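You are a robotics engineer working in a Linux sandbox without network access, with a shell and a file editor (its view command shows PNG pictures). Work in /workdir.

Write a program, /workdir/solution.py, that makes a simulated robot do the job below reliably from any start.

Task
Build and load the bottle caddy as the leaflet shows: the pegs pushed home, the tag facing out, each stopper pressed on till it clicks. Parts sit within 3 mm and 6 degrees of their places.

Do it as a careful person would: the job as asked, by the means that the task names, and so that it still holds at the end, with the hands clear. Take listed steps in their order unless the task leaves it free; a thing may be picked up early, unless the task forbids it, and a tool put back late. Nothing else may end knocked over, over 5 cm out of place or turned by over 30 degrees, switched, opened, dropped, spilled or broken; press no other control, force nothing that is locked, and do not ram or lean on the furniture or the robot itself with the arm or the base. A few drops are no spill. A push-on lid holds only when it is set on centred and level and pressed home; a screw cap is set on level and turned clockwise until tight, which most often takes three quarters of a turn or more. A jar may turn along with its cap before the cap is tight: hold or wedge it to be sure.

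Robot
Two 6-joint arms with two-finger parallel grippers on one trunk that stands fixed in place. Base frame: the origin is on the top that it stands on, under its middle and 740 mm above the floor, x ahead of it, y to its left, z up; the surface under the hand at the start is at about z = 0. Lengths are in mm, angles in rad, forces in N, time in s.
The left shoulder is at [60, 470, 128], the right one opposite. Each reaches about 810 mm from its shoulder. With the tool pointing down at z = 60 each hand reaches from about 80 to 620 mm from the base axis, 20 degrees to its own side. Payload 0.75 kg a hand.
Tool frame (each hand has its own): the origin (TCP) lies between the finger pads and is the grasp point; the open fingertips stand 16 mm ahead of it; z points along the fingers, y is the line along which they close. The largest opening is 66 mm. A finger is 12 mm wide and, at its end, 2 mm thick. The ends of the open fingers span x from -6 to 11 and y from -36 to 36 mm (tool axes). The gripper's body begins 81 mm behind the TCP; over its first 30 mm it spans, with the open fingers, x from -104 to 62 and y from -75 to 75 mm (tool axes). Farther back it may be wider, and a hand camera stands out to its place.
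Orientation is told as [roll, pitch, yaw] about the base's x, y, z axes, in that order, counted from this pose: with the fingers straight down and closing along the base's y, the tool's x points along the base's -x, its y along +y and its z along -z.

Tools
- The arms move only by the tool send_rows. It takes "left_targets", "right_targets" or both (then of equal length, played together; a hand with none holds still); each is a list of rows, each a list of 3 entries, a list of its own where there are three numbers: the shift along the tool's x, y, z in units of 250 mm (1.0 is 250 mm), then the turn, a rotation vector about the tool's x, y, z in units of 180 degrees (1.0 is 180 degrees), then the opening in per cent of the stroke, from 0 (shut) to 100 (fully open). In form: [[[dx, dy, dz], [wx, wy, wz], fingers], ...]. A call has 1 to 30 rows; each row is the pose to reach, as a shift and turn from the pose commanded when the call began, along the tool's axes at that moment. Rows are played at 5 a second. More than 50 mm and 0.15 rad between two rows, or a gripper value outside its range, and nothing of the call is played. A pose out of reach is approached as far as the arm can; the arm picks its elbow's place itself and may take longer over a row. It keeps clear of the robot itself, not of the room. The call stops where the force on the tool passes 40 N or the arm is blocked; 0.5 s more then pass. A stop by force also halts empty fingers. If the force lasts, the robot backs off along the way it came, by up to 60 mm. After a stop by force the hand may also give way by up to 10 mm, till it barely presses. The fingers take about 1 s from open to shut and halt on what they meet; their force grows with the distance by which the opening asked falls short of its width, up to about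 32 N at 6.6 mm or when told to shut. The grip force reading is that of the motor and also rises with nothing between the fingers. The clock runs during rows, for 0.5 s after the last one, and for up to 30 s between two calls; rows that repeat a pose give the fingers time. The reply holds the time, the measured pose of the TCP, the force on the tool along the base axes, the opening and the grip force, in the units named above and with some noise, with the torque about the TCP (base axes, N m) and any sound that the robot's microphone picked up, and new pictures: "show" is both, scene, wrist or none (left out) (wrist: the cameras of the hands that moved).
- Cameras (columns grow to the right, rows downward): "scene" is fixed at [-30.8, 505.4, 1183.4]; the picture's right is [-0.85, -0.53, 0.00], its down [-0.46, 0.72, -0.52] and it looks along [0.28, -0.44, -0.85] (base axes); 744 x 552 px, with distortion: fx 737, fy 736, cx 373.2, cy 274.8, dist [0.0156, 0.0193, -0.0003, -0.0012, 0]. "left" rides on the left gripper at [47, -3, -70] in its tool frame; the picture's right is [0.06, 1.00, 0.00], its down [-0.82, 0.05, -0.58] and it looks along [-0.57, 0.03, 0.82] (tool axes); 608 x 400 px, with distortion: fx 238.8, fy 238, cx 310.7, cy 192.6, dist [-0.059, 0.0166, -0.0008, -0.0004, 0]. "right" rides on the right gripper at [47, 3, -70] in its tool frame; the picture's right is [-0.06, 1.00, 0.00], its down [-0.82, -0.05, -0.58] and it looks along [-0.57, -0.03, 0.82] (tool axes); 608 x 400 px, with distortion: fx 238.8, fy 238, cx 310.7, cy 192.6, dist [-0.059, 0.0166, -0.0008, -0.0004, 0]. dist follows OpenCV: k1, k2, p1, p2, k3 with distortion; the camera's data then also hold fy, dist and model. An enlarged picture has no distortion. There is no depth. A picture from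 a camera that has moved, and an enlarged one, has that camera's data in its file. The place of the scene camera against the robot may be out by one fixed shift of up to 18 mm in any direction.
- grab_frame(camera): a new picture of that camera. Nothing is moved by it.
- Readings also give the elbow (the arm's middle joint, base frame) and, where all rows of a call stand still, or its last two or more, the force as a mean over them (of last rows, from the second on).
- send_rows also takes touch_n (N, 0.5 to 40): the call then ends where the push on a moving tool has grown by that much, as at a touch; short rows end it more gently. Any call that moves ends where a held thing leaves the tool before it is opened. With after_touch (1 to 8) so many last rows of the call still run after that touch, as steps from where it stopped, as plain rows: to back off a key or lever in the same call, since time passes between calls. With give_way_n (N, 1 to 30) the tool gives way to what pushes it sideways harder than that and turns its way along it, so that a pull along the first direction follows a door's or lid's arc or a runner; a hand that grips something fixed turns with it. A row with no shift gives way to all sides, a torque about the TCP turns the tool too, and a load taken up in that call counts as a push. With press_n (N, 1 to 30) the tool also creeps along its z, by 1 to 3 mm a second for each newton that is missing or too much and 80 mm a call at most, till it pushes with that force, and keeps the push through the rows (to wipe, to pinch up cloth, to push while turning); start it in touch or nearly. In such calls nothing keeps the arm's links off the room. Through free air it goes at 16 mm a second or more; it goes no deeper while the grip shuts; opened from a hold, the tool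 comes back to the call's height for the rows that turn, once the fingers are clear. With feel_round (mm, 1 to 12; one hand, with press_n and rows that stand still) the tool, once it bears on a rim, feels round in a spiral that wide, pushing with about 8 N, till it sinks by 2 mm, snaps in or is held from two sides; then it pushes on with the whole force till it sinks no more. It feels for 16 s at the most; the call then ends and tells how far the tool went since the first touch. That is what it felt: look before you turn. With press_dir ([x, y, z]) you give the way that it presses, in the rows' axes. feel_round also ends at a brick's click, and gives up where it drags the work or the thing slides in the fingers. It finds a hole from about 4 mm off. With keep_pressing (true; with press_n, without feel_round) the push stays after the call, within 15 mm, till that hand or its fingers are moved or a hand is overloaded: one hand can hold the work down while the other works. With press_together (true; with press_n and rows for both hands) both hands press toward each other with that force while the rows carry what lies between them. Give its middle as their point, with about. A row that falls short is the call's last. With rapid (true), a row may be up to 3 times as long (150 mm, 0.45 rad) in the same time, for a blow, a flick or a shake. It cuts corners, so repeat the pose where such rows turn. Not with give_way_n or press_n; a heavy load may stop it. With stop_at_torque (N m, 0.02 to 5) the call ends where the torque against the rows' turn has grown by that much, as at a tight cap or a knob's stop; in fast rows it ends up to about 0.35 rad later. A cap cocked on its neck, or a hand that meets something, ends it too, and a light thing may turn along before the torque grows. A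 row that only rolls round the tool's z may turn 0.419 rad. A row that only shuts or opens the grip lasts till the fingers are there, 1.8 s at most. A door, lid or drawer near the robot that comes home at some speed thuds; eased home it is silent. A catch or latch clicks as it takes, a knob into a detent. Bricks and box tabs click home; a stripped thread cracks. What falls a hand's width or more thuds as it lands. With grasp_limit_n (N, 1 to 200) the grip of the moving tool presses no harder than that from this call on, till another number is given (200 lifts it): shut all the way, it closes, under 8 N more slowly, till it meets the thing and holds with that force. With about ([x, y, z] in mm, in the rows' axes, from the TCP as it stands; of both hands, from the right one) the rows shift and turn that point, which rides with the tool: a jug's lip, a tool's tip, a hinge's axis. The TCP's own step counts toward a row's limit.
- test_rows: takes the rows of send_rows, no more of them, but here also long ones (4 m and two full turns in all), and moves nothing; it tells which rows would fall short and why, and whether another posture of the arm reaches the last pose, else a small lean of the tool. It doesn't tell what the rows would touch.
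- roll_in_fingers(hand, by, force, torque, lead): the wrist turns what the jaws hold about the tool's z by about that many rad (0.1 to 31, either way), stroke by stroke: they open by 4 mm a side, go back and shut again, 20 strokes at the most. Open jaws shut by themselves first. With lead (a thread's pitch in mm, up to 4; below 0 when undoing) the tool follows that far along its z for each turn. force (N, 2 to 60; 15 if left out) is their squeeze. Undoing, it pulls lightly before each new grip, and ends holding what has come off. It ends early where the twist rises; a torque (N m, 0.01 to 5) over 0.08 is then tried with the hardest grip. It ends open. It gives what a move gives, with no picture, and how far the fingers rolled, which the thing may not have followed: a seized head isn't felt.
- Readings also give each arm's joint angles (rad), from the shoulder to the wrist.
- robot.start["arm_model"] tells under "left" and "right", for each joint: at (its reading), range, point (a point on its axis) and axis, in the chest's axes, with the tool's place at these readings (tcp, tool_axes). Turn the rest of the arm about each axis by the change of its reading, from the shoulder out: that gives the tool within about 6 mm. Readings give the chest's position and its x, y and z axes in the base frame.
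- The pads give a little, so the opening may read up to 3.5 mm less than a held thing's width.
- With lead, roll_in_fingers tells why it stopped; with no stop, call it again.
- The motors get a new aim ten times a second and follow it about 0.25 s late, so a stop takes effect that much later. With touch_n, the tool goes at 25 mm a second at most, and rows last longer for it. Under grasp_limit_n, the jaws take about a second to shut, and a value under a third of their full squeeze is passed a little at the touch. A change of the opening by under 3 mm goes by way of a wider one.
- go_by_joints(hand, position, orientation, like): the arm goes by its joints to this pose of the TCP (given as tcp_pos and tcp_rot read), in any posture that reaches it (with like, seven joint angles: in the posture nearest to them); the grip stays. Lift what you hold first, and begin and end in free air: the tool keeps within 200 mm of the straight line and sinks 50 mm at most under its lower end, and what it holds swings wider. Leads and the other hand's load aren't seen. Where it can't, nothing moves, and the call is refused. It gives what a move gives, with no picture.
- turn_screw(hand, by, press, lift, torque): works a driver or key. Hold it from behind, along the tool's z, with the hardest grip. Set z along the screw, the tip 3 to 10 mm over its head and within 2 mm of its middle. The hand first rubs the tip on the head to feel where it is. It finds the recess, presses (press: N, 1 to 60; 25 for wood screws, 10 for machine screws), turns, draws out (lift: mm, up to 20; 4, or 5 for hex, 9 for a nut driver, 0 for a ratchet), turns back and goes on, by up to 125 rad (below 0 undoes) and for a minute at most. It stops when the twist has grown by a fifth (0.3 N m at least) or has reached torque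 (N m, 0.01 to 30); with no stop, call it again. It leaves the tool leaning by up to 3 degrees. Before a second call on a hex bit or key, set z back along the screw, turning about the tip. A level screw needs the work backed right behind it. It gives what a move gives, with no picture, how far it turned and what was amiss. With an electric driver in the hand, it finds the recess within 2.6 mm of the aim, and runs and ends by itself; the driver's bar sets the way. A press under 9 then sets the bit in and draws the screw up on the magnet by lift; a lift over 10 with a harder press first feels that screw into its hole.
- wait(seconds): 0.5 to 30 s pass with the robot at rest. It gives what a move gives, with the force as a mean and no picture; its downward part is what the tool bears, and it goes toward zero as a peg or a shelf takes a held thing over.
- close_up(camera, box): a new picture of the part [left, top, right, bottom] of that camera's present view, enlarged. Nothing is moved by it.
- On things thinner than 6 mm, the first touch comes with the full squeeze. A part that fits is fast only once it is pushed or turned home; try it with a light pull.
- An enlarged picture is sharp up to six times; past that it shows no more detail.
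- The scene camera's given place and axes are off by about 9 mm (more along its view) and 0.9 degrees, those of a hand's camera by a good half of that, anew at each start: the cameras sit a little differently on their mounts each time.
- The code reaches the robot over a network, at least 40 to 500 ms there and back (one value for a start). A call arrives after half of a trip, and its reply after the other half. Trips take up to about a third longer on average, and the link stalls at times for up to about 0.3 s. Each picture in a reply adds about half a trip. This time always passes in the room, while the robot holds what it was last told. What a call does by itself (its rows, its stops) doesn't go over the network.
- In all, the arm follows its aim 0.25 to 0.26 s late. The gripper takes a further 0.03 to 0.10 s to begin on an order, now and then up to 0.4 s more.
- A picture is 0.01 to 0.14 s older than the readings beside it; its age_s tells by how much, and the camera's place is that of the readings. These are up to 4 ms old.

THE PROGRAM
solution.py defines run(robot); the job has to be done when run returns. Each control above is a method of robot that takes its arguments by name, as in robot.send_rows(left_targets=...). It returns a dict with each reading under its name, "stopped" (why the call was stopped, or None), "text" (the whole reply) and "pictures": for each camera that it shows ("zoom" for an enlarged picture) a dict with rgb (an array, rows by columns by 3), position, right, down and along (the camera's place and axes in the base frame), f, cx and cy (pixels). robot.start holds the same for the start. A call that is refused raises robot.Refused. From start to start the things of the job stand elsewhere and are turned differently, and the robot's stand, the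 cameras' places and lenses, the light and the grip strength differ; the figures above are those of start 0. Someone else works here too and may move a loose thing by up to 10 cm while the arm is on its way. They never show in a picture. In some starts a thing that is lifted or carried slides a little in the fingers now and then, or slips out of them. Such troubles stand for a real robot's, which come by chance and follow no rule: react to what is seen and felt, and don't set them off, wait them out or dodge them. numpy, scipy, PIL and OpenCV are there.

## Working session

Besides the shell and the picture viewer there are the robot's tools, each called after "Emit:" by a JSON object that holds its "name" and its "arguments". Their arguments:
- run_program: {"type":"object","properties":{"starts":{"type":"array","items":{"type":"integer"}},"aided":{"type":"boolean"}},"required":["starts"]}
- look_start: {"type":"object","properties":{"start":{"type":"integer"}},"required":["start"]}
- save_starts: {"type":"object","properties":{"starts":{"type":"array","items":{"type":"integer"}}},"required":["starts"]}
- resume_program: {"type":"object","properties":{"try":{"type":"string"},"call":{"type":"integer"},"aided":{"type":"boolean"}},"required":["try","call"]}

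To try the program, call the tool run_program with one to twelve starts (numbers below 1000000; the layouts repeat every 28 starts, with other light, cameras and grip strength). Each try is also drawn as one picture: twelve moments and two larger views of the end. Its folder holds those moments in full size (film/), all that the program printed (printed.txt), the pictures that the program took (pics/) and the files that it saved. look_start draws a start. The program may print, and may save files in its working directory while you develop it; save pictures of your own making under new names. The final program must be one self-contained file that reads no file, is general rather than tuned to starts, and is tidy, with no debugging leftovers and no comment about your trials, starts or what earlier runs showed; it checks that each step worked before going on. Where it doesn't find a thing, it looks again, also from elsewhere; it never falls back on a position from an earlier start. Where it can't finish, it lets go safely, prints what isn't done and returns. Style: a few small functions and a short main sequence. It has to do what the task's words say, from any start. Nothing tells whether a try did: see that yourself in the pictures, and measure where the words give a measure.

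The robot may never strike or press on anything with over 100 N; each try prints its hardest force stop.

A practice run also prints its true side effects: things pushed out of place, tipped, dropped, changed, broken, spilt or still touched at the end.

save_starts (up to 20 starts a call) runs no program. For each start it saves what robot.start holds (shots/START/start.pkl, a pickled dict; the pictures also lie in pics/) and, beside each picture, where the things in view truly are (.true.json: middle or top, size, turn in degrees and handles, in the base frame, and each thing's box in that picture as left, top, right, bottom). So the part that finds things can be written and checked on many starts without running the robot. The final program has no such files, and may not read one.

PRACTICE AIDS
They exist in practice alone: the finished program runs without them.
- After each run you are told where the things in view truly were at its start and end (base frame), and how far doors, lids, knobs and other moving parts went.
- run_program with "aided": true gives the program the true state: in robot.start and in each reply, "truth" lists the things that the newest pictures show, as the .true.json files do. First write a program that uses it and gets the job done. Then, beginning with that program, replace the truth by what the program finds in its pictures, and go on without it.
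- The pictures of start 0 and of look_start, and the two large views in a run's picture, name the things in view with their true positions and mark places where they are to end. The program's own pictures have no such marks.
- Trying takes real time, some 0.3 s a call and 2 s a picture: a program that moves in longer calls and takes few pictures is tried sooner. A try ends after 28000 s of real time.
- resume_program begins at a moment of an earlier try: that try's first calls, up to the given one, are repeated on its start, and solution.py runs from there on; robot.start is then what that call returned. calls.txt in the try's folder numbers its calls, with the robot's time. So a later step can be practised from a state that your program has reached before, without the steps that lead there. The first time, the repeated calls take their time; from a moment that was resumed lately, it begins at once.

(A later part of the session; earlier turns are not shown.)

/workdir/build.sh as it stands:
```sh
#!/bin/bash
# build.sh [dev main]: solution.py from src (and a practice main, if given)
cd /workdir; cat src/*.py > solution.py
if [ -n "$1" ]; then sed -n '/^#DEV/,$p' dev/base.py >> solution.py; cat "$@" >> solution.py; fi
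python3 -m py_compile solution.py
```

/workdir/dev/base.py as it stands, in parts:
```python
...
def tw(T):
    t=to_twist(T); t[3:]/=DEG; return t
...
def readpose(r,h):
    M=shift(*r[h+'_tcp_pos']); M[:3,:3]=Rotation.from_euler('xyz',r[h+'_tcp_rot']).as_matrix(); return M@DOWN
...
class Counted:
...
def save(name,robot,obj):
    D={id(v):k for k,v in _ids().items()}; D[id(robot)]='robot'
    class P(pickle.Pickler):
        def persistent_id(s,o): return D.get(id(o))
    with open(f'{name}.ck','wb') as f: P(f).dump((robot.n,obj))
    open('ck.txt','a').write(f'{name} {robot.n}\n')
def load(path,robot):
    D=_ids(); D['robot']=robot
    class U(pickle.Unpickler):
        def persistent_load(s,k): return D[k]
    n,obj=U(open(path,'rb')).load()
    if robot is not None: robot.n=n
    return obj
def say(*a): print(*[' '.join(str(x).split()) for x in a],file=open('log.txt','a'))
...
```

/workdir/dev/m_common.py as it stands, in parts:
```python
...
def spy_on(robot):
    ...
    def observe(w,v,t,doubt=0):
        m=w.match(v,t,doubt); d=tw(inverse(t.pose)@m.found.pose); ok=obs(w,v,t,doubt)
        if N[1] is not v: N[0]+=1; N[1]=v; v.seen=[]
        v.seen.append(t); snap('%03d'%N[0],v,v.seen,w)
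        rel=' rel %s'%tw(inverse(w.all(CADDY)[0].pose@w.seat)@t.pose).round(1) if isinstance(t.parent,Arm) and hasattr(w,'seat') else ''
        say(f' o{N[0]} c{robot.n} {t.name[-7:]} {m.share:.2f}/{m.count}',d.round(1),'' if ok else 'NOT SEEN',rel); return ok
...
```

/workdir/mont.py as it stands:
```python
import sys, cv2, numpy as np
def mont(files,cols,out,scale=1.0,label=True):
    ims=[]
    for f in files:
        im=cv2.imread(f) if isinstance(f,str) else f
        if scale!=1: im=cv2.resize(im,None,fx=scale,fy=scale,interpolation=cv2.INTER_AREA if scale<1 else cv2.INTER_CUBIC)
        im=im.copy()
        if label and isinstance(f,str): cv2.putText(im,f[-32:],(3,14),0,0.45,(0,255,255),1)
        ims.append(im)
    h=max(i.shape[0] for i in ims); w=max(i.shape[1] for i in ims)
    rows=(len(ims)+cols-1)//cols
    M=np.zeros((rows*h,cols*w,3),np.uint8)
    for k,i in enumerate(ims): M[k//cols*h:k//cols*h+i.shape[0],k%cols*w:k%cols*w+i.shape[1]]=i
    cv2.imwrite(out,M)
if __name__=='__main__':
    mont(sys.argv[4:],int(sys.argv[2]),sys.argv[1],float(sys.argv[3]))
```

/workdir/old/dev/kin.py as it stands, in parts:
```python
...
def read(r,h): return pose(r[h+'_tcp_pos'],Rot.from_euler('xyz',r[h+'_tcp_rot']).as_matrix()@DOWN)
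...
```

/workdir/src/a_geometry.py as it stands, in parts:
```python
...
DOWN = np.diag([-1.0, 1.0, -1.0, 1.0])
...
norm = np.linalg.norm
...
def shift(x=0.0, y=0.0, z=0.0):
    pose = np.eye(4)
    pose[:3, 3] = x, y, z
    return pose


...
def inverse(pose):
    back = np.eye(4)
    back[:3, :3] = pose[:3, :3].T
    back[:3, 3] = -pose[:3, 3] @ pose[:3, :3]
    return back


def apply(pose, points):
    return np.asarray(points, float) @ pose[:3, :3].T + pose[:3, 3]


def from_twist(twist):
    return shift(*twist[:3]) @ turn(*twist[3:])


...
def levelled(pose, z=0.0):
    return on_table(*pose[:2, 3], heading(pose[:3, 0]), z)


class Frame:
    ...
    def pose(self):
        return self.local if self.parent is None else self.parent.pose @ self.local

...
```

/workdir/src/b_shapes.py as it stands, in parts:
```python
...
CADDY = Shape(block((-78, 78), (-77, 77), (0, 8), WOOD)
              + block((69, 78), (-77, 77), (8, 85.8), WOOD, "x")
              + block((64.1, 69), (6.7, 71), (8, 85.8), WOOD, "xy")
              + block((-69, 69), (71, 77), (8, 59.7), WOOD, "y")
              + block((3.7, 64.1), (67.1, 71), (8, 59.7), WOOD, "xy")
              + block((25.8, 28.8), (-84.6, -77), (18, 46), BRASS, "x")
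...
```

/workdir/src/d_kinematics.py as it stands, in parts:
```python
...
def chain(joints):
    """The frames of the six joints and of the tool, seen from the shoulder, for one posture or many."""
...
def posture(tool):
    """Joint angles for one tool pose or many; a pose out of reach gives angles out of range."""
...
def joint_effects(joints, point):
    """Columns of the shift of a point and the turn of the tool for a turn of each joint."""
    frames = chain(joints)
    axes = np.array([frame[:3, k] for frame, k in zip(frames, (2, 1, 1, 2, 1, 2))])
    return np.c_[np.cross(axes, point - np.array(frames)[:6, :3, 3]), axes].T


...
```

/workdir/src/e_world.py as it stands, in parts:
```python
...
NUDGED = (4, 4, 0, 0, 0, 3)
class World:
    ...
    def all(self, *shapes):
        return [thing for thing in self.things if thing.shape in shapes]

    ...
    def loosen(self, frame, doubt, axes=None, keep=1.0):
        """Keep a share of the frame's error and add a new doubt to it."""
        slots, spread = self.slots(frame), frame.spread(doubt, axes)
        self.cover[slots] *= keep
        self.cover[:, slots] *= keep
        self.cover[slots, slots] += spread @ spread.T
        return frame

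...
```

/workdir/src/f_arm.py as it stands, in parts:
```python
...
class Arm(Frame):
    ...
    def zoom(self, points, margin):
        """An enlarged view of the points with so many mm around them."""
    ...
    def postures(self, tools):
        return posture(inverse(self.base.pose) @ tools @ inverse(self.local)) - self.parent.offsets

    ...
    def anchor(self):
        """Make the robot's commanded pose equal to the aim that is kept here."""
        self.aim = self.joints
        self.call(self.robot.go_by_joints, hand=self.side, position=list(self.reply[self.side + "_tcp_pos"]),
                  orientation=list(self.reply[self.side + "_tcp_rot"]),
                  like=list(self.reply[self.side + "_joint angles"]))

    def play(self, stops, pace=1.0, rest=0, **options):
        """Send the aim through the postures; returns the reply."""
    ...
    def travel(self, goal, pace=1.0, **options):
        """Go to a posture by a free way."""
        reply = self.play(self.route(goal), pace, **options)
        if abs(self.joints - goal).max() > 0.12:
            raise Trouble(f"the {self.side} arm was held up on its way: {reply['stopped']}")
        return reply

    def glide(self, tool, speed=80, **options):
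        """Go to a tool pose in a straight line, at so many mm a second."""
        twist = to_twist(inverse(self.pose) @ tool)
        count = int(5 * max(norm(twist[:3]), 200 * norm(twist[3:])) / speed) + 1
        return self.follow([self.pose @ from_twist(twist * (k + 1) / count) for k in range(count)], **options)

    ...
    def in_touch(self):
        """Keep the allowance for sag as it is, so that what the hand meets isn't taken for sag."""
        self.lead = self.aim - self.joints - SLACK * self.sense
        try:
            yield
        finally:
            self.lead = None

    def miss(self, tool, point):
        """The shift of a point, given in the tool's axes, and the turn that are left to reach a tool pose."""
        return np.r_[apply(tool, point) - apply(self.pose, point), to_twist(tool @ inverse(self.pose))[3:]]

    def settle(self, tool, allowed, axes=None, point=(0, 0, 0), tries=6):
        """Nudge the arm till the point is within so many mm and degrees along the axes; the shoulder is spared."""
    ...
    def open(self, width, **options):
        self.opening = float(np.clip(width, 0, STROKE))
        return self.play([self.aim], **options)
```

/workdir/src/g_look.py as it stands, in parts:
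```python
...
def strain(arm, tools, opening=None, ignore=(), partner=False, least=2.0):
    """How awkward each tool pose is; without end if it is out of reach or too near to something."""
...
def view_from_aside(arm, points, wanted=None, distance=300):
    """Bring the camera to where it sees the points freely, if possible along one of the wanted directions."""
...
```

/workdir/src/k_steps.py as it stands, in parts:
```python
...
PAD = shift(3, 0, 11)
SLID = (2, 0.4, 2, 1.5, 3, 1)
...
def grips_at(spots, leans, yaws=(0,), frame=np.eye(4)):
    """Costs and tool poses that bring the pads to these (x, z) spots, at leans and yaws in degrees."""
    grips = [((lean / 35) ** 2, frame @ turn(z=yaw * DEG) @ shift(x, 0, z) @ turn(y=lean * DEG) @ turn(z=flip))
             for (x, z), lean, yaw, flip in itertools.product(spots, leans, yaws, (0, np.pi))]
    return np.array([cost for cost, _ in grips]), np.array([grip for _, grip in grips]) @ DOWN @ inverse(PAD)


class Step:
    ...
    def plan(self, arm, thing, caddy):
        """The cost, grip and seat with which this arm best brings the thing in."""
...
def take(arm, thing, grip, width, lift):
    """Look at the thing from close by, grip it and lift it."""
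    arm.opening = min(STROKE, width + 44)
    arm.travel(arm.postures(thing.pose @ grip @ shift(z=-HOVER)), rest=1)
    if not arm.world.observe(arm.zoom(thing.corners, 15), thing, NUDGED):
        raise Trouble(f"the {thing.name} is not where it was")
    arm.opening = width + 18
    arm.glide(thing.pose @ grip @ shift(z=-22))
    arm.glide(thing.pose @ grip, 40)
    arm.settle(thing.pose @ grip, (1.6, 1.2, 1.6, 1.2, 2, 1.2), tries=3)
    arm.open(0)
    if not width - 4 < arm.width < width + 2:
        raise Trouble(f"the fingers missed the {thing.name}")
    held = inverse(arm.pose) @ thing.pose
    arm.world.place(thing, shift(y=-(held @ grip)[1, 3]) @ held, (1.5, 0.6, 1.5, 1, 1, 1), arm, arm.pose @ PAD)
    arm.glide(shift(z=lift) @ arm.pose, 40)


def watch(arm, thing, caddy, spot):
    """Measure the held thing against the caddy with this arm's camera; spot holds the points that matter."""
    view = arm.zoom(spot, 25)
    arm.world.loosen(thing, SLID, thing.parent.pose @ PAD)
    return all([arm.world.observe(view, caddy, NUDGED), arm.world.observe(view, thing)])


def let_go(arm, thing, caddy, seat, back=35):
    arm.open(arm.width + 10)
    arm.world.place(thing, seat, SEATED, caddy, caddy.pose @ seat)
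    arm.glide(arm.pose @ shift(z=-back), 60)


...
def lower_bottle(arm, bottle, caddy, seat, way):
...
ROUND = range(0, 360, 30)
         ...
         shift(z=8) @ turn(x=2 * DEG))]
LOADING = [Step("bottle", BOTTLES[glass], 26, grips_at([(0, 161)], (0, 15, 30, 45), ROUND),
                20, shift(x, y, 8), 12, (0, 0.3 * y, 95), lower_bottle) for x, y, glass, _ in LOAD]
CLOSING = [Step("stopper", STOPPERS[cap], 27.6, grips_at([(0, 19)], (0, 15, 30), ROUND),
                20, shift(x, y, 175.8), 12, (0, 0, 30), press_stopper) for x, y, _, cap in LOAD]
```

```bash
cd /workdir && wc -l runs/011*/log.txt; head -70 runs/011_start3/log.txt
```

```text
   21 runs/011_start16/log.txt
  132 runs/011_start3/log.txt
   86 runs/011_start7/log.txt
  239 total
== cross divider left 2.0 22
o1 c25 divider 0.89/65 [-1.4 -2.5 0.2 -0.8 -0.2 -0.1]  
settle 0.6 in 0
width 5.0
o2 c33 e caddy 0.80/281 [ 2.1 -0.4 2.3 0.6 0.1 -0.2]  
o3 c36 e caddy 0.88/299 [-1.9 1.2 1.8 -0. 0.2 0. ]  
o3 c36 divider 0.94/176 [-0. -1.5 0.2 -0.1 -0.1 -0.1]  rel [-0.5 2.6 66.6 0.1 3.9 -0.3]
settle 0.4 in 1
o4 c41 e caddy 0.94/366 [ 0. 0.2 -0. 0. -0. -0. ]  
o4 c41 divider 0.94/207 [ 0.2 0.3 -0.1 0. 0. -0. ]  rel [-0.2 -0.1 49.7 0.1 4. 0.1]
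settle 0.4 in 0
o5 c44 e caddy 0.94/371 [0.7 0.7 0. 0. 0. 0.1]  
o5 c44 divider 0.95/199 [-0.1 0.2 -0.4 0.1 0.1 0.3]  rel [-0.9 0.5 42.9 0.3 1.7 -0.4]
c45 F [0.3, -3.0, 3.5] [ 0.5 -1.1 19.3 -0.1 0.1 0.3]
o6 c46 e caddy 0.94/413 [ 0.8 0.4 -0. 0.1 -0. 0.3]  
o6 c46 divider 0.96/199 [-0.3 0.1 -0.3 -0.1 0.1 0. ]  rel [-0.1 -0.2 19. -0.2 0.2 0. ]
c47 F [0.0, 1.5, 1.6] [ 0.6 -1.6 -0.2 -0.3 -0.1 0.3]
o7 c50 e caddy 0.95/462 [ 1.4 0.4 -0. 0. -0. 0.2]  
== handle board left 0.4 50
o8 c53 e board 0.80/96 [ 0.3 -0.5 1.1 0. -0.1 0.4]  
settle 0.5 in 0
width 11.5
o9 c59 e caddy 0.85/279 [0.6 2.2 1.1 0.1 0.1 0. ]  
o10 c62 e caddy 0.90/113 [-2.2 -2.9 2.9 0. 0.2 0.2]  
o10 c62 e board 0.84/257 [ 0.5 -2.5 -4. -0.2 -0.3 -0.2]  rel [-1.1 -0.3 87.5 -0.8 -4.1 0.2]
settle 0.8 in 5
o11 c71 e caddy 0.90/114 [-0. 0.3 0.3 -0. -0. 0. ]  
o11 c71 e board 0.81/247 [ 0.1 -0.2 0.2 -0. 0. -0.2]  rel [ 2.3 0.1 77.3 0.4 -3.7 -0.2]
settle 0.7 in 2
o12 c76 e caddy 0.90/111 [-2.8 -0.6 0.2 -0. -0. 0. ]  
o12 c76 e board 0.79/231 [ 0.5 0.6 0.2 0.1 -0.2 0.2]  rel [ 0. -0.7 65.5 -0.4 -1.3 0.2]
c77 F [1.1, -0.9, 3.8] [ 1.1 1. 45.4 0.3 -0. 0.1]
o13 c78 e caddy 0.90/121 [0.2 0. 0.1 0. 0. 0.1]  
o13 c78 e board 0.92/196 [ 0.2 -0.6 -0.1 -0.2 -0. -0.1]  rel [ 1.1 0.3 45.3 0.1 -0.1 -0.1]
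c79 F [0.9, -2.0, -0.9] [ 1.7 1. 35.1 0.2 0.1 -0.1] stopped in row 4 (left hand): the force on the tool changed by as much as was asked; the commanded pose now li
c80 F [-6.1, 12.5, -7.3] [ 5.4 2.3 43.5 1.6 -2.1 -0.1]
o14 c81 e caddy 0.91/117 [ 3.4 1.9 0. 0. 0. -0. ]  
o14 c81 e board 0.93/192 [-1.1 -0.3 -0.2 -0.1 0.3 0.1]  rel [ 1. 0.1 43.3 1.4 -1.8 0. ]
c82 F [-0.1, -0.9, -1.0] [ 5.3 4.3 44.6 2.1 -2.5 -0.2] stopped in row 3 (left hand): the force on the tool changed by as much as was asked; the commanded pose now li
c83 F [-5.1, 13.0, -7.0] [ 5.5 2.8 47. 1.2 -1.6 -0. ]
o15 c84 e caddy 0.91/110 [ 4.2 3.2 0. 0. -0. 0. ]  
o15 c84 e board 0.96/196 [-1. 0.1 0.1 0.1 0.4 0. ]  rel [ 0.3 -0.2 47. 1.3 -1.2 -0. ]
c85 F [1.0, -1.4, 5.3] [ 7.7 4.9 37.5 1.4 -2. 0. ]
c86 F [-3.8, 8.1, -3.5] [ 6.3 3.7 41.6 1.4 -1.5 0. ]
o16 c87 e caddy 0.89/109 [ 4.2 3.4 0. -0. -0. 0. ]  
o16 c87 e board 0.97/185 [-1. -0.3 -0.3 -0.1 0.4 -0. ]  rel [ 1. 0.1 41.3 1.4 -1.2 -0. ]
c88 F [0.9, -2.2, 4.2] [ 7.4 4.7 33. 1.4 -1.8 0.1]
c89 F [-6.0, 14.5, -6.8] [ 5.8 3.7 36.7 1.4 -1.5 -0.1]
o17 c90 e caddy 0.94/103 [ 4.8 3.4 0. -0. 0. 0. ]  
o17 c90 e board 0.94/179 [-0.5 -0. -0.1 -0. 0.3 -0.1]  rel [ 0.6 0.3 36.6 1.3 -1.2 -0.2]
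c91 F [0.7, -1.6, 3.8] [ 7.2 4.9 28.3 1.4 -1.8 -0. ]
c92 F [-5.7, 13.2, -7.6] [ 5.5 3.3 31.6 1.2 -1.5 0.1]
o18 c93 e caddy 0.89/105 [ 3.7 3. -0. 0. 0. 0.1]  
o18 c93 e board 0.98/169 [-0.9 -0.1 0. -0.1 0.4 0. ]  rel [ 0.9 0.2 31.6 1.1 -1.1 -0.1]
c94 F [-0.9, 2.0, 2.0] [ 7.7 5.1 22.9 1.4 -1.7 0.2]
c95 F [-4.8, 12.1, -5.8] [ 6.4 3.4 26.8 1.1 -1.7 0.1]
o19 c96 e caddy 0.91/104 [ 4. 2.8 -0. -0. 0. 0.1]  
o19 c96 e board 0.99/161 [-1.3 -0.3 -0.1 -0.1 0.4 0. ]  rel [ 1.2 0.2 26.6 1.1 -1.4 0.1]
c97 F [0.4, -2.1, 4.3] [ 7.6 5.3 17.6 1.3 -1.8 0. ]
c98 F [-5.2, 12.2, -5.3] [ 6.4 3.9 22.6 1.4 -1.6 -0.2]
o20 c99 e caddy 0.92/106 [ 3.8 3.3 0.1 -0. 0. -0. ]  
o20 c99 e board 0.99/153 [-2.1 -0.3 -0. -0.2 0.7 0. ]  rel [ 0.6 0.3 22.5 1.3 -0.9 -0.1]
c100 F [-5.6, 11.4, -8.0] [ 5.1 3.3 21.9 1.7 -1.5 0.1] stopped in row 3 (left hand): the force on the tool changed by as much as was asked; the commanded pose now li
c101 F [-6.0, 11.7, -7.8] [ 6.4 3. 27.1 1.1 -1.7 -0.2]
o21 c102 e caddy 0.92/93 [ 4.4 3. 0. -0. 0. -0. ]  
o21 c102 e board 0.98/160 [-1.2 0.2 0.1 0.1 0.5 0.1]  rel [ 0.8 0.2 27.2 1.2 -1.2 -0.1]
c103 F [0.0, -1.0, 1.9] [ 7.7 4.4 20.1 1.1 -1.9 -0.3]
c104 F [-6.7, 13.1, -5.9] [ 6.2 3.7 24.7 1.2 -1.6 -0.2]
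o22 c105 e caddy 0.91/98 [ 3.8 3.5 0. 0. 0. -0.1]  
o22 c105 e board 0.99/155 [-1.9 0.1 -0.3 0.1 0.7 0. ]  rel [ 0.6 0.3 24.3 1.2 -0.9 -0.1]
```

```bash
cd /workdir && sed -n '/== peg/,$p' runs/011_start7/log.txt | cut -c1-130; echo; tail -4 runs/011_start16/log.txt;  sed -n '/== bottle/,$p' runs/011_start3/log.txt | cut -c1-130; grep -rh "commanded pose now" runs/011_start3 --include=*.txt --include=*.json | sort | uniq | cut -c1-300 | tail -2
```

```text
== peg left 2.2 88
o17 c91 ing peg 0.82/99 [-1.4 -1.6 -3. -0.4 0.5 -0.3]  
settle 0.9 in 1
width 16.9
o18 c98 e caddy 0.99/137 [-2.4 0.2 -0.3 0.1 -0.2 -0.1]  
o19 c100 e caddy 0.99/150 [-0.1 0.2 0.1 0. -0. 0. ]  
o19 c100 ing peg 0.98/60 [ 2.9 -0.1 1. -0.6 -4.8 1.7]  rel [ 4.2 -0.4 -36.3 -0.6 -4.2 1.2]
o20 c101 e caddy 0.99/129 [-0.1 -0.1 -0. 0. 0. -0. ]  
o20 c101 ing peg 0.97/59 [ 0.4 -0.2 0. -0.3 -0.7 1.5]  rel [ 4.7 -0.6 -36.2 -0.9 -4.7 2.5]
settle 0.8 in 0
c103 F [-6.8, 7.8, 0.4] [ -0.2 0.2 -20.7 -0.1 0.1 -0.1]
o21 c104 e caddy 0.99/219 [ 0.5 -0.1 0. -0.1 -0.1 0. ]  
o21 c104 ing peg 0.98/49 [ 0.7 0.1 -0.3 0.4 1.7 0.1]  rel [ 0.7 -0.5 -21.6 0.3 1.2 -0.1]
c105 F [-2.4, 3.7, 1.1] [ -0.1 1.9 -15.5 0.1 0.3 0.4]
o22 c106 e caddy 0.97/231 [ 0.3 0.5 0.2 -0.1 0.2 -0.4]  
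o22 c106 ing peg 0.95/43 [-0.1 -0. -0.2 0.5 1.5 0.1]  rel [ 0.8 -0.3 -17.2 0.1 1.1 0.3]
c107 F [-7.2, 7.4, -0.9] [ 1.6 1.3 -9.7 0. 0.5 0.3]
o23 c108 e caddy 0.98/240 [ 1. 0.6 -0.3 -0. -0.1 -0.4]  
o23 c108 ing peg 0.89/37 [-0. -0.2 -0.3 -0.1 1.7 -1. ]  rel [ 1.9 -1.1 -11.6 -0.4 1.4 -0.7]
c109 F [-2.2, 2.8, 1.0] [ 1.3 1.1 -1.5 0.1 0.3 0.3]
o24 c110 e caddy 0.98/244 [ 2.7 0.7 0.3 -0. 0.2 -0.4]  
o24 c110 ing peg 0.87/31 [-0.3 0.1 -0.1 0.1 0.7 0.2]  rel [ 1.9 -0.9 -5.4 -0.2 0.6 0.5]
o25 c113 e caddy 0.93/103 [ 4.1 -0.2 -0.7 -0.3 -0.3 0.1]  
== peg left inf 113
== tag left 0.6 113
o26 c116 alk tag 0.85/65 [ 2.3 -4.7 0.2 -0.1 -0.7 -0.7]  
settle 0.4 in 1
width 2.9
o27 c123 e caddy 0.82/92 [ 1.5 -1.3 0.3 0.1 -0. 0.1]  
o28 c126 e caddy 0.84/339 [-4.5 -0.8 3.4 -0.1 0.5 0.1]  
o28 c126 alk tag 0.95/99 [ 0.9 -3.1 2.1 -0.9 -0.7 -0.7]  rel [ 0.3 -10.3 47.6 0.9 -0.2 -1.2]
settle 0.7 in 1
c129 F [-2.2, 5.2, 1.6] [ 0.6 1. 32.7 1.5 0. -0.1]
c130 F [-2.9, 11.3, -1.4] [ 1.1 1.2 22.6 1.8 -0.1 0. ]
o29 c131 e caddy 0.85/325 [ 0.1 1.4 0.1 -0. -0. 0.4]  
o29 c131 alk tag 0.88/93 [ 3.6 -1.8 4. -0.8 -1.2 -0.4]  rel [ 2.1 -1.3 25. 1.3 -0.7 -0.5]
c132 F [-0.5, -1.8, 5.6] [ 2.7 -1.1 10.4 1.7 -0.2 -0.2]
o30 c133 e caddy 0.82/311 [ 0.1 -0.1 0.2 -0. 0. 0. ]  
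o30 c133 alk tag 0.66/96 [ 1.8 -0.8 0.9 0.1 0. -0.4]  rel [ 3.3 -1.4 10.4 1.8 -0.1 -0.4]
o31 c136 e caddy 0.85/349 [-0.1 0. 0.2 -0. 0. 0. ]  
== bottle right 0.6 136
o32 c139 bottle 1.00/60 [ 0.7 1.2 2.6 -0.2 0.1 -0. ]  
settle 0.5 in 0
TROUBLE the fingers missed the small green bottle

o7 c52 e caddy 0.88/452 [ 1.2 -0. 0.1 -0. 0. 0.3]  
== handle board left 0.4 52
o8 c55 e board 0.48/96 [ 0.2 -0.2 0.8 0. -0. 0.5] NOT SEEN 
TROUBLE the handle board is not where it was
== bottle right 0.5 162
o41 c165 bottle 0.86/104 [-0.4 -0.8 2.2 -0. 0.1 0. ]  
settle 0.3 in 0
width 27.9
o42 c171 e caddy 0.86/197 [ 1.4 0.1 0.4 0.2 -0. -0.1]  
o43 c173 e caddy 0.93/80 [-1.3 2.4 0.2 0.2 -0.1 0.3]  
o43 c173 bottle 0.80/187 [ 1.2 -1. -0. -1. -0.4 -0.1]  rel [11.1 -7.4 96.1 -2.2 0.1 -0.3]
settle 0.7 in 1
c176 F [2.8, 5.2, 2.6] [-0.7 0.8 1.3 0.5 -0.2 0.1]
o44 c179 e caddy 0.95/87 [ 0. 0.2 0.2 0.1 -0.1 0.1]  
== bottle right 0.5 179
o45 c182 bottle 0.48/201 [-2.3 0.9 1.1 0.1 -0.1 -0. ] NOT SEEN 
TROUBLE the small green bottle is not where it was
c79 F [0.9, -2.0, -0.9] [ 1.7 1. 35.1 0.2 0.1 -0.1] stopped in row 4 (left hand): the force on the tool changed by as much as was asked; the commanded pose now li
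c82 F [-0.1, -0.9, -1.0] [ 5.3 4.3 44.6 2.1 -2.5 -0.2] stopped in row 3 (left hand): the force on the tool changed by as much as was asked; the commanded pose now li
```

```bash
cd /workdir && rm -f v/a.png && cd runs && python3 ../mont.py ../v/a.png 3 0.7 011_start7/o_{019,024,030,032}.png 011_start16/o_008.png 011_start3/o_045.png; cd ..; cat > dev/t1.py <<'E'
exec(open('/workdir/dev/base.py').read())
w,a,t,seat,way=load('/workdir/runs/011_start3/fit2.ck',None)
E
cat runs/011_start7/ck.txt runs/011_start3/ck.txt | tr '\n' ' '; sed -n 79p runs/011_start3/calls.txt
```

```text
fit0 34 fit1 62 fit2 98 fit4 123 fit0 33 fit1 59 fit2 123 fit4 149 fit5 171 79 150.3 s send_rows
```

View /workdir/v/a.png

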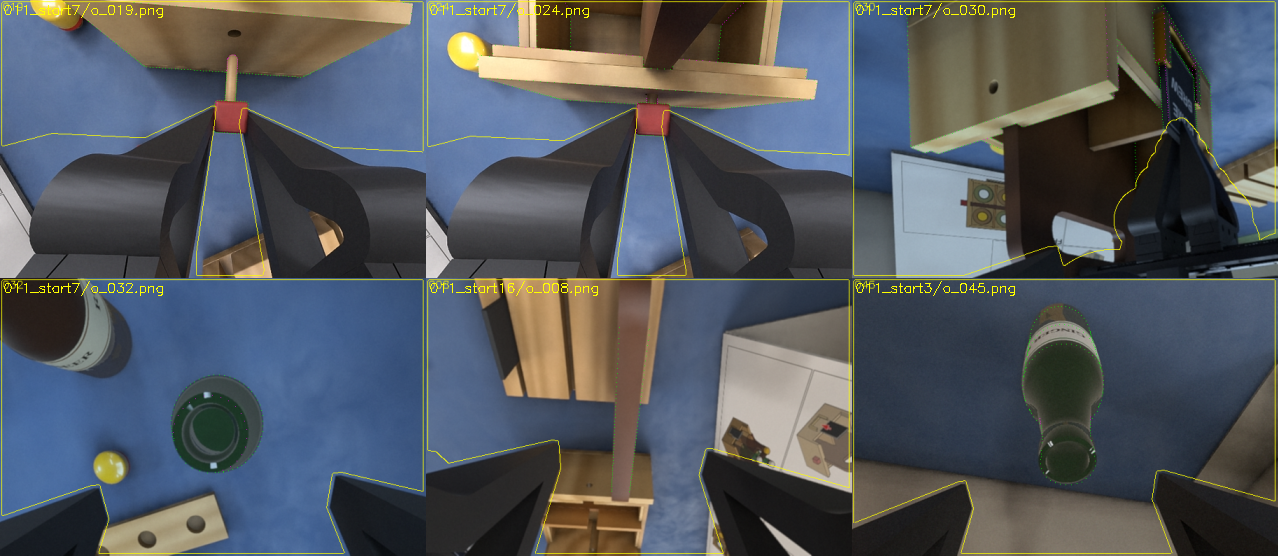

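```bash
cd /workdir
cat > dev/m_peg.py <<'E'
def run(robot):
    robot=Counted(robot); w,a,peg,seat,way=load('/workdir/runs/011_start7/fit2.ck',robot); spy_on(robot); c=w.all(CADDY)[0]; b=a.partner
    tool=lambda out:c.pose@seat@shift(z=-out)@inverse(peg.local)
    a.glide(tool(36),50); watch(a,peg,c,c.corners); say('in hand',apply(peg.local,[0,0,0]))
    a.glide(tool(30),20); a.settle(tool(29),(0.7,0.7,2,1.5,1.5,4),peg.pose,apply(peg.local,(0,0,34)))
    costs,grips=grips_at([(0,181)],(0,15,30,45),ROUND,shift(15))
    T=c.pose@grips; costs=costs+strain(b,shift(z=4)@T,4,partner=True,least=0)+strain(b,shift(z=40)@T,4,partner=True); T=T[costs.argmin()]; say(costs.min())
    b.opening=4; b.travel(b.postures(shift(z=40)@T),rest=1); w.observe(b.zoom(c.corners,15),c,NUDGED); T=c.pose@grips[costs.argmin()]
    b.glide(shift(z=6)@T,40); say('lead',(b.aim-b.joints)*1e3)
    r=b.glide(shift(z=-8)@T,10,touch_n=5); say(r['text'].split('\n')[-4:],r['stopped'],b.miss(T,(0,0,0)))
    r=b.play([b.aim],rest=10,press_n=25,keep_pressing=True,press_dir=list(-b.pose[2,:3])); say([l for l in r['text'].split('\n') if not l.startswith(('left','chest'))],b.miss(T,(0,0,0)))
    with a.in_touch():
        for out in (18,10,4,0,-4,-8,-12,-16,-22):
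            r=a.glide(tool(out),12,rest=2); watch(a,peg,c,c.corners)
            if norm(r['left_wrist_force'])>32: break
        a.glide(tool(0),20)
    let_go(a,peg,c,seat); w.observe(a.zoom(peg.corners,30),peg,(2,2,2,2,2,2))
    b.glide(shift(z=40)@T,40); say(b.miss(shift(z=40)@T,(0,0,0)),(b.aim-b.joints)*1e3,b.reply['text'].split('\n')[-4:])
E
./build.sh dev/m_common.py dev/m_peg.py
```

```text
(no output)
```

Emit:
{"name": "resume_program", "arguments": {"try": "011_start7", "call": 98}}

```text
start 7: the program ran to its end; ended at 253 s after 31 calls; force stops 0; side effects: none; picture: runs/012_start7/film.png
truly, at the start (base frame, mm): bottle caddy middle [272.0, -18.0, 43.0], turned -116.0 degrees; cross divider middle [328.0, 276.0, 41.0], turned 2.0 degrees; handle board middle [383.0, 278.0, 92.0], turned -88.0 degrees; chalk tag middle [279.0, 274.0, 39.0], turned -88.0 degrees; locking peg middle [187.0, 466.0, 9.0], turned -148.0 degrees; locking peg middle [423.0, 100.0, 9.0], turned 32.0 degrees; small brown bottle middle [209.0, -188.0, 89.0], turned 3.0 degrees; small brown bottle middle [388.0, -196.0, 89.0], turned 52.0 degrees; small green bottle middle [462.0, -287.0, 89.0], turned 105.0 degrees; small green bottle middle [302.0, -479.0, 89.0], turned -97.0 degrees; yellow stopper middle [422.0, -47.0, 14.0], turned 50.0 degrees; yellow stopper middle [361.0, -291.0, 14.0], turned 57.0 degrees; white stopper middle [399.0, -422.0, 14.0], turned -20.0 degrees; white stopper middle [84.0, -192.0, 14.0], turned -2.0 degrees; slotted board stand middle [333.0, 276.0, 15.0], turned -88.0 degrees; stopper block middle [338.0, -365.0, 8.0], turned -90.0 degrees
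truly, at the end (base frame, mm): bottle caddy middle [275.0, -19.0, 43.0], turned -117.0 degrees; cross divider middle [279.0, -21.0, 41.0], turned 63.0 degrees; handle board middle [279.0, -22.0, 92.0], turned -117.0 degrees; chalk tag middle [275.0, 274.0, 39.0], turned -88.0 degrees; locking peg middle [314.0, 47.0, 67.0], turned -118.0 degrees; small brown bottle middle [209.0, -188.0, 89.0], turned 3.0 degrees; small brown bottle middle [388.0, -196.0, 89.0], turned 52.0 degrees; small green bottle middle [462.0, -287.0, 89.0], turned 105.0 degrees; small green bottle middle [302.0, -479.0, 89.0], turned -97.0 degrees; yellow stopper middle [422.0, -47.0, 14.0], turned 50.0 degrees; yellow stopper middle [361.0, -291.0, 14.0], turned 57.0 degrees; white stopper middle [84.0, -192.0, 14.0], turned -2.0 degrees; slotted board stand middle [330.0, 276.0, 15.0], turned -88.0 degrees; leaflet middle [637.0, 78.0, 133.0], turned -87.0 degrees; stopper block middle [338.0, -365.0, 8.0], turned -90.0 degrees
```

```bash
cd /workdir && cat runs/012*/log.txt | cut -c1-700
```

```text
o1 c100 e caddy 0.99/151 [ 0.1 -0. -0.2 0. -0.1 0. ]  
o1 c100 ing peg 0.97/60 [ 3. -0.2 1. -0.7 -4.8 1.9]  rel [ 4.3 -0.5 -36.3 -0.7 -4.3 1.4]
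in hand [ 3.84 0.22 14.74]
settle 0.4 in 0
0.7992097108503408
o2 c103 e caddy 0.90/350 [1.2 0.7 1.4 0.1 0. 0.3]  
lead [ 1.32 -33.13 -4.66 -0.24 -2.85 0.87]
['right_elbow: [117.1, -350.9, 403.9]', "right joints allow a turn about the tool's z of: [2.967, -2.967]", 'chest position: [0.0, 0.0, 128.0]', 'chest axes: [[1.0, 0.0, 0.0], [0.0, 1.0, 0.0], [0.0, 0.0, 1.0]]'] None [ 0.29 -1.45 -1.93 -0.02 0.01 0. ]
['time_s: 220.2', 'right_tcp_pos: [273.4, -30.9, 196.3]', 'right_tcp_rot: [-0.028, -0.347, 1.18]', 'right_wrist_force: [-0.2, 0.9, 31.8]', 'right_mean force: [0.9, 2.69, 24.06]', 'right_still pressing with: 25', 'right_moment: [-0.41, 0.31, 0.0]', 'right_gripper_width: 3.8', 'right_grasp_force: 0.0', 'right_joint angles: [1.122, 0.211, 0.0, 1.442, -0.01, 1.14, -0.051]', 'right_elbow: [113.0, -361.0, 408.9]', "right joints allow a turn about the tool's z of: [2.967, -2.967]"] [-0.5 -3.02 -1.88 -0.08 0.04 0. ]
c107 F [-5.5, 7.3, 0.0] [ -0.4 0.2 -21.2 -0.3 0. -0.1]
o3 c108 e caddy 0.96/236 [-4.6 -0.2 -0. -0.1 -0.1 -0.3]  
o3 c108 ing peg 0.98/45 [ 0.9 -0.1 -0.1 0.4 0.3 0.6]  rel [ 1.1 -1. -17.8 -0.3 0.2 0.4]
c109 F [-6.9, 8.5, -0.5] [ 0.5 0.2 -11.6 -0.2 0.4 -0.1]
o4 c110 e caddy 0.98/241 [-0.2 -0.1 0.3 -0. 0. -0. ]  
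o4 c110 ing peg 0.92/39 [ 0.3 -0.1 -0.1 -0.1 0.4 0.3]  rel [ 1.3 -0.8 -12.7 -0.3 0.7 0.1]
c111 F [-3.5, 7.2, -0.4] [ 1.2 -0. -9.3 -0.6 0.3 -0.2]
o5 c112 e caddy 0.98/250 [-0.4 0. -0.2 -0. 0. 0. ]  
o5 c112 ing peg 0.89/37 [-0. 0. 0.1 -0. -0.6 0.3]  rel [ 1.7 -1. -10. -0.5 -0.1 0.1]
c113 F [-7.4, 9.6, -1.5] [ 1.2 0.2 -4.5 -0.2 0.3 -0.4]
o6 c114 e caddy 0.93/260 [-0.1 0.1 -0.1 -0. 0. 0. ]  
o6 c114 ing peg 0.68/34 [ 0. 0. 0. 0.2 -0.2 0. ]  rel [ 1.8 -0.6 -5.6 -0.1 0.2 -0.5]
c115 F [-4.4, 8.5, 1.0] [ 1.4 1.3 -3.5 -0.2 0.5 -0.1]
o7 c116 e caddy 0.89/262 [-0.2 0. 0.1 -0. 0. -0. ]  
o7 c116 ing peg 0.81/31 [-1.6 0.1 -0.1 -0.1 3.1 -0. ]  rel [ 0.3 0.3 -4.3 -0.3 2.3 -0.1]
c117 F [-1.0, 7.4, 5.3] [0.4 1.3 1.2 0.3 0.8 0.2]
o8 c118 e caddy 0.90/256 [ 0.1 -0. -0.2 -0.1 0. -0. ]  
o8 c118 ing peg 0.94/17 [ 0.4 -0. -0.3 0. 1.4 0. ] NOT SEEN rel [1.2 0.5 0.1 0.2 0.8 0.2]
c119 F [-9.7, 18.3, 4.1] [ 1.2 1.7 1.2 0.1 0.6 -0.2]
o9 c120 e caddy 0.88/257 [-0.1 0.3 0. -0. 0. -0.1]  
o9 c120 ing peg 0.89/18 [ 0.6 -0.1 -0.4 0.6 1.2 0.5] NOT SEEN rel [ 1.6 0.6 0.3 -0. 0.6 -0.3]
c121 F [-6.5, 16.5, 2.5] [ 1.5 1.5 1.5 -0.4 0.8 -0.5]
o10 c122 e caddy 0.88/254 [-0. -0. -0.1 -0. 0. -0.1]  
o10 c122 ing peg 0.94/17 [ 0.5 -0.1 -0.6 0.4 2. 0.4] NOT SEEN rel [ 1.9 0.4 0.4 -0.5 0.7 -0.5]
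c123 F [-9.2, 23.3, 4.5] [ 2. 3.1 2.1 -0.6 0.9 -0.6]
o11 c124 e caddy 0.88/247 [ 0. 1.2 0.1 -0. -0. -0.3]  
o11 c124 ing peg 1.00/16 [ 0.6 -0.2 -1. 0.8 2.4 0.2] NOT SEEN rel [ 2.6 0.5 0.6 -1. 1. -0.7]
c125 F [8.6, -10.5, -2.3] [ 2.4 1. -1.3 0. 0.1 -0.1]
o12 c128 ing peg 0.70/57 [ 3.3 0.4 -3.2 1.3 -0.5 0.3]  
[ 1.44 3.73 37.87 0.08 -0.04 -0.01] [ 3.62 -26.77 -63.8 -0.09 28.51 4.3 ] ['right_elbow: [124.1, -338.0, 395.9]', "right joints allow a turn about the tool's z of: [2.967, -2.967]", 'chest position: [0.0, 0.0, 128.0]', 'chest axes: [[1.0, 0.0, 0.0], [0.0, 1.0, 0.0], [0.0, 0.0, 1.0]]']
```

```bash
cd /workdir
cat > dev/t1.py <<'E'
exec(open('/workdir/dev/base.py').read())
from scipy.optimize import least_squares
def lever(q):
    F=chain(q); out=[]
    for k,p in {1:(0,0,200),2:(0,0,300),4:(0,0,100)}.items():
        t=np.zeros(6); t[:k+1]=joint_effects(q,apply(F[k],p))[2,:k+1]/1e3; out.append(t)
    return np.array(out).T
for s,side in ((1,'left'),(1,'right'),(10,'left'),(10,'right'),(16,'left')):
    st,log,fine=pickle.load(open(f'/workdir/runs/009_start{s}/log.pkl','rb')); sh=shift(60,470 if side=='left' else -470,128)
    D=[]
    for sd_,q,r in log:
        if sd_!=side or q[2]<.5 or norm(chain(q)[4][:2,3])<150: continue
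        T=inverse(sh)@readpose(r,side); j=posture(T); J=joint_effects(j,T[:3,3]); tau=J[:3].T@r[side+'_mean force']/1e3+J[3:].T@r[side+'_moment']
        D.append((chain(q)[6],j,tau,lever(j)))
    A,Q,TAU,LV=map(np.array,zip(*D)); T0=inverse(sh)@readpose(st,side)
    def f(x):
        aim=posture(T0@from_twist(x[:6])@inverse(T0)@A)
        return ((aim-Q)-(LV@x[12:15]-TAU)*x[6:12]/1e3)*1e3
    r=least_squares(lambda x:f(x).ravel(),np.r_[np.zeros(6),np.ones(6)*10,5,5,5],loss='soft_l1',x_scale='jac')
    print(s,side,len(D),'off',r.x[:3],'give mrad/Nm',r.x[6:12],'N',r.x[12:],'res',np.median(abs(f(r.x)),0)*1.48,'fric mrad',np.percentile(abs(TAU*r.x[6:12]),60,axis=0))
E
python3 dev/t1.py
```

```text
1 left 23 off [ 1.32  2.57 -9.9 ] give mrad/Nm [-0.81  2.8   1.96  4.77  0.19 20.77] N [-16.2   -5.82  20.44] res [ 2.35 13.5   3.67  1.51  6.83  3.06] fric mrad [0.41 3.09 6.21 1.12 0.39 0.42]
1 right 21 off [ 0.01 -0.03 -3.37] give mrad/Nm [  0.38  -0.     1.93   6.03  -0.13 -10.74] N [-326583.55       6.83       6.14] res [2.   7.48 3.32 2.75 3.91 4.36] fric mrad [0.23 0.   6.03 1.21 0.3  0.36]
10 left 26 off [ 0.39  0.02 -6.59] give mrad/Nm [-1.12  1.68  2.08  3.85 -1.24 33.39] N [-24.63  -1.82  14.26] res [ 3.2  11.48  4.53  2.12  3.65  4.63] fric mrad [0.73 1.85 6.64 1.22 2.25 0.94]
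10 right 17 off [ 1.78 -1.67 -4.49] give mrad/Nm [ 0.43 -8.96  0.21 -1.7   0.23 32.82] N [ -9.13  17.22 -19.31] res [4.09 5.69 7.11 4.25 6.16 4.13] fric mrad [0.24 8.77 0.73 0.32 0.65 1.1 ]
16 left 26 off [ 0.47  0.15 -6.26] give mrad/Nm [-0.61  1.8   2.87  4.19 -0.17 -5.46] N [ -1.54 -11.35  19.68] res [ 3.49 13.48  2.19  4.15  6.17  6.54] fric mrad [0.46 1.81 8.42 1.24 0.28 0.17]
```

```bash
cd /workdir && sed -i 's/if not width - 4 < arm.width < width + 2:/if not width - 4 < arm.width < width + 3:/; s/BOTTLES\[glass\], 26,/BOTTLES[glass], 28,/' src/k_steps.py && sed -i 's/e\[:110\]/e[:220]/' dev/m_common.py && cat > dev/m_peg.py <<'E'
def run(robot):
    robot=Counted(robot); w,a,b,seat,way=load('/workdir/runs/011_start3/fit5.ck',robot); c=w.all(CADDY)[0]
    lower_bottle(a,b,c,seat,way); spy_on(robot)
    st=min(CLOSING,key=lambda s:norm((s.seats[0]-seat)[:2,3]))
    (k,g,seat),t=min([(st.plan(a,t,c),t) for t in w.all(st.shape)],key=lambda p:p[0][0]); say(k,tw(g))
    take(a,t,g,st.width,st.lift); say('width',a.width); w.seat=seat
    a.travel(a.postures(c.pose@shift(z=45)@seat@inverse(t.local)),.6,rest=1)
    w.observe(a.zoom(c.corners,15),c,NUDGED)
    top=apply(b.pose,[(0,0,120),(0,0,230)])
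    view_from_aside(a.partner,top,None,250); v=a.partner.zoom(top,40); w.observe(v,b,(3,3,.3,.3,.3,0)); w.loosen(t,SLID,a.pose@PAD); w.observe(v,t)
    on=inverse(levelled(b.local,8))@seat; on[:2,3]=0
    save('stop',robot,(w,a,t,b,on))
    tool=lambda h:b.pose@on@shift(z=h)@inverse(t.local)
    a.glide(tool(14),30); a.settle(tool(13),(1,1,2,1.5,1.5,5),c.pose,t.local[:3,3])
    with a.in_touch():
        for h in (4,-2,-8,-14,-20,-26,-32,-38):
            r=a.glide(tool(h),15,rest=2)
            if 'click' in r['text'] or r['stopped']: break
        v=a.partner.zoom(top,40); w.observe(v,b,(2,2,.3,.3,.3,0)); w.loosen(t,SLID,a.pose@PAD); w.observe(v,t)
        a.glide(tool(-4),30)
        let_go(a,t,b,on)
    w.observe(a.partner.zoom(top,40),t,(1,1,2,2,2,0))
    a.opening=3; D=[]
    T=shift(330,-250,16)@DOWN; a.travel(a.postures(shift(z=30)@T)); a.anchor(); a.glide(shift(z=10)@T,20); say('lead',(a.aim-a.joints)*1e3)
    r=a.glide(shift(z=-20)@T,15,touch_n=8); say(a.pose[2,3]); a.play([a.postures(shift(z=30)@T)]); a.glide(shift(z=10)@T,20); say('lead',(a.aim-a.joints)*1e3)
    a.glide(shift(z=30)@T); a.anchor(); a.glide(shift(z=-14)@T,20); q=a.aim.copy()
    for j,d in((0,15),(1,25),(2,30),(3,30),(4,30)):
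        for s in(1,-1):
            r=a.play([q+np.eye(6)[j]*d*s/1e3],rest=4); J=joint_effects(a.joints,chain(a.joints)[6][:3,3])
            say(j,((a.aim-a.joints)*1e3).round(),J[:3].T@r['right_mean force']/1e3+J[3:].T@r['right_moment'])
    a.play([q]); a.play([a.aim],rest=5,press_n=18,keep_pressing=True); r=a.reply
    try: r=robot.go_by_joints(hand='right',position=list(np.add(r['right_tcp_pos'],[0,0,35])),orientation=list(r['right_tcp_rot']),like=list(r['right_joint angles'])); say(a.reply['right_tcp_pos'],r['right_tcp_pos'],r['stopped'])
    except robot.Refused as e: say(e)
E
./build.sh dev/m_common.py dev/m_peg.py
```

```text
(no output)
```

Emit:
{"name": "resume_program", "arguments": {"try": "011_start3", "call": 171}}

```text
start 3: the program ran to its end; ended at 426 s after 53 calls; force stops 2, the hardest at 51 N; side effects: none; picture: runs/013_start3/film.png
truly, at the start (base frame, mm): bottle caddy middle [233.0, 11.0, 43.0], turned -108.0 degrees; cross divider middle [404.0, 231.0, 41.0], turned 6.0 degrees; handle board middle [459.0, 237.0, 92.0], turned -84.0 degrees; chalk tag middle [355.0, 225.0, 39.0], turned -84.0 degrees; locking peg middle [438.0, 457.0, 9.0], turned 172.0 degrees; locking peg middle [255.0, 338.0, 9.0], turned -176.0 degrees; small brown bottle middle [74.0, -92.0, 89.0], turned -29.0 degrees; small brown bottle middle [220.0, -470.0, 89.0], turned 108.0 degrees; small green bottle middle [569.0, -347.0, 89.0], turned 46.0 degrees; small green bottle middle [417.0, -42.0, 89.0], turned 101.0 degrees; yellow stopper middle [370.0, -121.0, 14.0], turned 96.0 degrees; yellow stopper middle [88.0, -254.0, 14.0], turned -13.0 degrees; white stopper middle [383.0, -461.0, 14.0], turned -62.0 degrees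; white stopper middle [226.0, -172.0, 14.0], turned -57.0 degrees; slotted board stand middle [409.0, 231.0, 15.0], turned -84.0 degrees; stopper block middle [338.0, -365.0, 8.0], turned -90.0 degrees
truly, at the end (base frame, mm): bottle caddy middle [255.0, -48.0, 43.0], turned -108.0 degrees; cross divider middle [259.0, -49.0, 41.0], turned 72.0 degrees; handle board middle [259.0, -49.0, 92.0], turned -108.0 degrees; chalk tag middle [183.0, -26.0, 53.0], turned -108.0 degrees; locking peg middle [438.0, 457.0, 9.0], turned 172.0 degrees; locking peg middle [283.0, 29.0, 67.0], turned -107.0 degrees; small brown bottle middle [280.0, -94.0, 97.0], turned -17.0 degrees; small brown bottle middle [220.0, -470.0, 89.0], turned 108.0 degrees; small green bottle middle [569.0, -347.0, 89.0], turned 46.0 degrees; small green bottle middle [417.0, -42.0, 89.0], turned 101.0 degrees; yellow stopper middle [370.0, -121.0, 14.0], turned 96.0 degrees; yellow stopper middle [280.0, -94.0, 191.0], turned 102.0 degrees; white stopper middle [383.0, -461.0, 14.0], turned -62.0 degrees; white stopper middle [226.0, -172.0, 14.0], turned -57.0 degrees; stopper block middle [338.0, -365.0, 8.0], turned -90.0 degrees; leaflet middle [620.0, 74.0, 133.0], turned -88.0 degrees
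```

```bash
cd /workdir && cat runs/013*/log.txt | cut -c1-400
```

```text
0.8905255768636597 [ 0. 5.74 28.85 119.27 -119.27 15.7 ]
o1 c179 stopper 1.00/59 [-0.3 0.9 -1. 0. -0. -0. ]  
settle 0.5 in 0
width 26.2
o2 c186 e caddy 0.83/366 [ 0.4 -1.9 0.1 0.2 0. -0.2]  
o3 c188 bottle 0.59/80 [ 0.5 -3. -0.1 0.1 -0.3 -0. ]  
o3 c188 stopper 1.00/54 [-0. -1.7 0.9 1.6 1.1 -0.1]  rel [-1.4 -5.1 34.3 2.8 2.6 0.1]
settle 0.6 in 0
c190 F [1.5, 5.0, 11.3] [-1.9 1.3 9.8 -0.9 -0.5 0.1]
c191 F [0.6, 2.5, 18.0] [-1.2 -0.6 9. -1.5 -0.9 -0. ]
c192 F [3.2, 6.8, 17.1] [-0.3 -1.5 0.8 -1.8 -1.1 -0. ] heard: snap
c193 F [-0.2, 1.0, 17.9] [ 1. -3. 0.4 -2.2 -1.5 0.1]
c194 F [1.6, 6.3, 27.9] [ 2.7 -4.1 -0.1 -3. -2.2 0.3]
c195 F [-2.6, -2.6, 27.7] [ 2.6 -4.7 -0.3 -3.4 -2.5 0.4]
c196 F [1.5, 3.4, 2.5] [ 2.6 -6.2 0.5 -4.1 -3. 0.7] heard: pop stops so far: 1, the hardest at 40 N stopped in row 13 (right hand): the force on the tool passed its limit at 40 N (the readings are from after the stop); the commanded pose is now the measured one
o4 c197 bottle 0.62/60 [ 0.5 0.3 -0.5 0.2 0.2 0. ]  
o4 c197 stopper 0.48/44 [-0.2 0.9 1. 5.9 2.7 -0.3] NOT SEEN rel [ 2.6 -6.2 0.7 -4.1 -2.9 0.7]
c198 F [-3.5, -7.4, -3.8] [-0.4 1.2 0.5 -0.8 -1.3 -0.4] heard: snap stops so far: 1, the hardest at 40 N
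c199 F [-0.3, 0.0, 1.0] [-1.4 2.1 -1.3 -0.3 -0.6 -0.4] stops so far: 1, the hardest at 40 N
c200 F [0.8, 1.3, -6.1]  stops so far: 1, the hardest at 40 N
o5 c201 stopper 0.85/105 [ 2.8 -2.3 1.7 1.4 1.5 -0. ]  
c203 F [-0.1, -0.1, 3.6]  stops so far: 1, the hardest at 40 N
c205 F [1.1, 1.4, 4.0]  stops so far: 1, the hardest at 40 N
lead [-1.06 -1.15 -1.01 -3.55 -1.82 0.22]
c206 F [-3.2, -3.3, 0.4]  stops so far: 1, the hardest at 40 N stopped in row 6 (right hand): the force on the tool changed by as much as was asked; the commanded pose now lies on the row's line, as far along as the tool got
16.816553415106874
c207 F [0.6, 1.4, -7.0]  stops so far: 1, the hardest at 40 N
c208 F [1.7, 0.0, 5.0]  stops so far: 1, the hardest at 40 N
lead [ 1.1 6.71 8.2 0.4 -14.61 13.29]
c209 F [0.3, 0.4, -7.5]  stops so far: 1, the hardest at 40 N
c211 F [2.1, 2.3, 4.9]  stops so far: 2, the hardest at 51 N stopped in row 9 (right hand): the force on the tool passed its limit at 51 N (the readings are from after the stop); the commanded pose is now the measured one
c212 F [3.7, -0.6, 1.3]  stops so far: 2, the hardest at 51 N
0 [15. 0. -0. 0. -0. 2.] [-0.98 -0.85 -1.33 -0.34 -0.34 0.06]
c213 F [0.0, 2.8, 4.4]  stops so far: 2, the hardest at 51 N
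0 [-13. 0. -1. -4. 0. 3.] [ 0.8 -1.52 -1.78 0.25 -0.2 -0.07]
c214 F [-7.3, -6.1, 15.5]  stops so far: 2, the hardest at 51 N
1 [ 2. 24. 1. -5. -1. 4.] [ 0.14 -4.78 -0.39 -0.1 1.55 -0.1 ]
c215 F [6.2, 5.4, -4.1]  stops so far: 2, the hardest at 51 N
1 [ 3. -13. -0. -2. -1. 2.] [-0.15 0.92 -1.58 0.06 -1.16 0.05]
c216 F [4.3, 3.5, 12.3]  stops so far: 2, the hardest at 51 N
2 [ 2. 11. 13. -1. 1. 1.] [-0.03 -4.1 -4.55 -0.09 -0.89 -0.04]
c217 F [-6.4, -5.5, 0.5]  stops so far: 2, the hardest at 51 N
2 [ 2. 3. -2. -1. -3. -2.] [-0.16 0.38 2.83 -0.03 1.4 0.02]
c218 F [4.4, 2.4, 2.9]  stops so far: 2, the hardest at 51 N
3 [ 2. 3. 5. 2. -1. -0.] [-0.11 -0.93 -1.61 -0.13 -0.38 -0.06]
c219 F [-1.9, -0.9, 1.6]  stops so far: 2, the hardest at 51 N
3 [ 2. 3. 5. -5. -1. 1.] [-0.15 -0.62 -0.23 0.08 -0.05 0.08]
c220 F [2.4, 2.1, 2.2]  stops so far: 2, the hardest at 51 N
4 [ 2. 2. 5. 0. -2. -0.] [-0.03 -0.34 -0.22 -0.08 0.18 -0. ]
c221 F [1.1, 0.8, 3.0]  stops so far: 2, the hardest at 51 N
4 [ 2. 1. 4. -2. -4. 2.] [-0.06 -0.72 -0.58 -0.03 0.17 -0. ]
c222 F [0.6, 1.4, 0.3]  stops so far: 2, the hardest at 51 N
c223 F [-4.0, -4.2, 15.4]  stops so far: 2, the hardest at 51 N
[327.1, -246.3, 16.9] [322.7, -250.3, 40.0] None
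```

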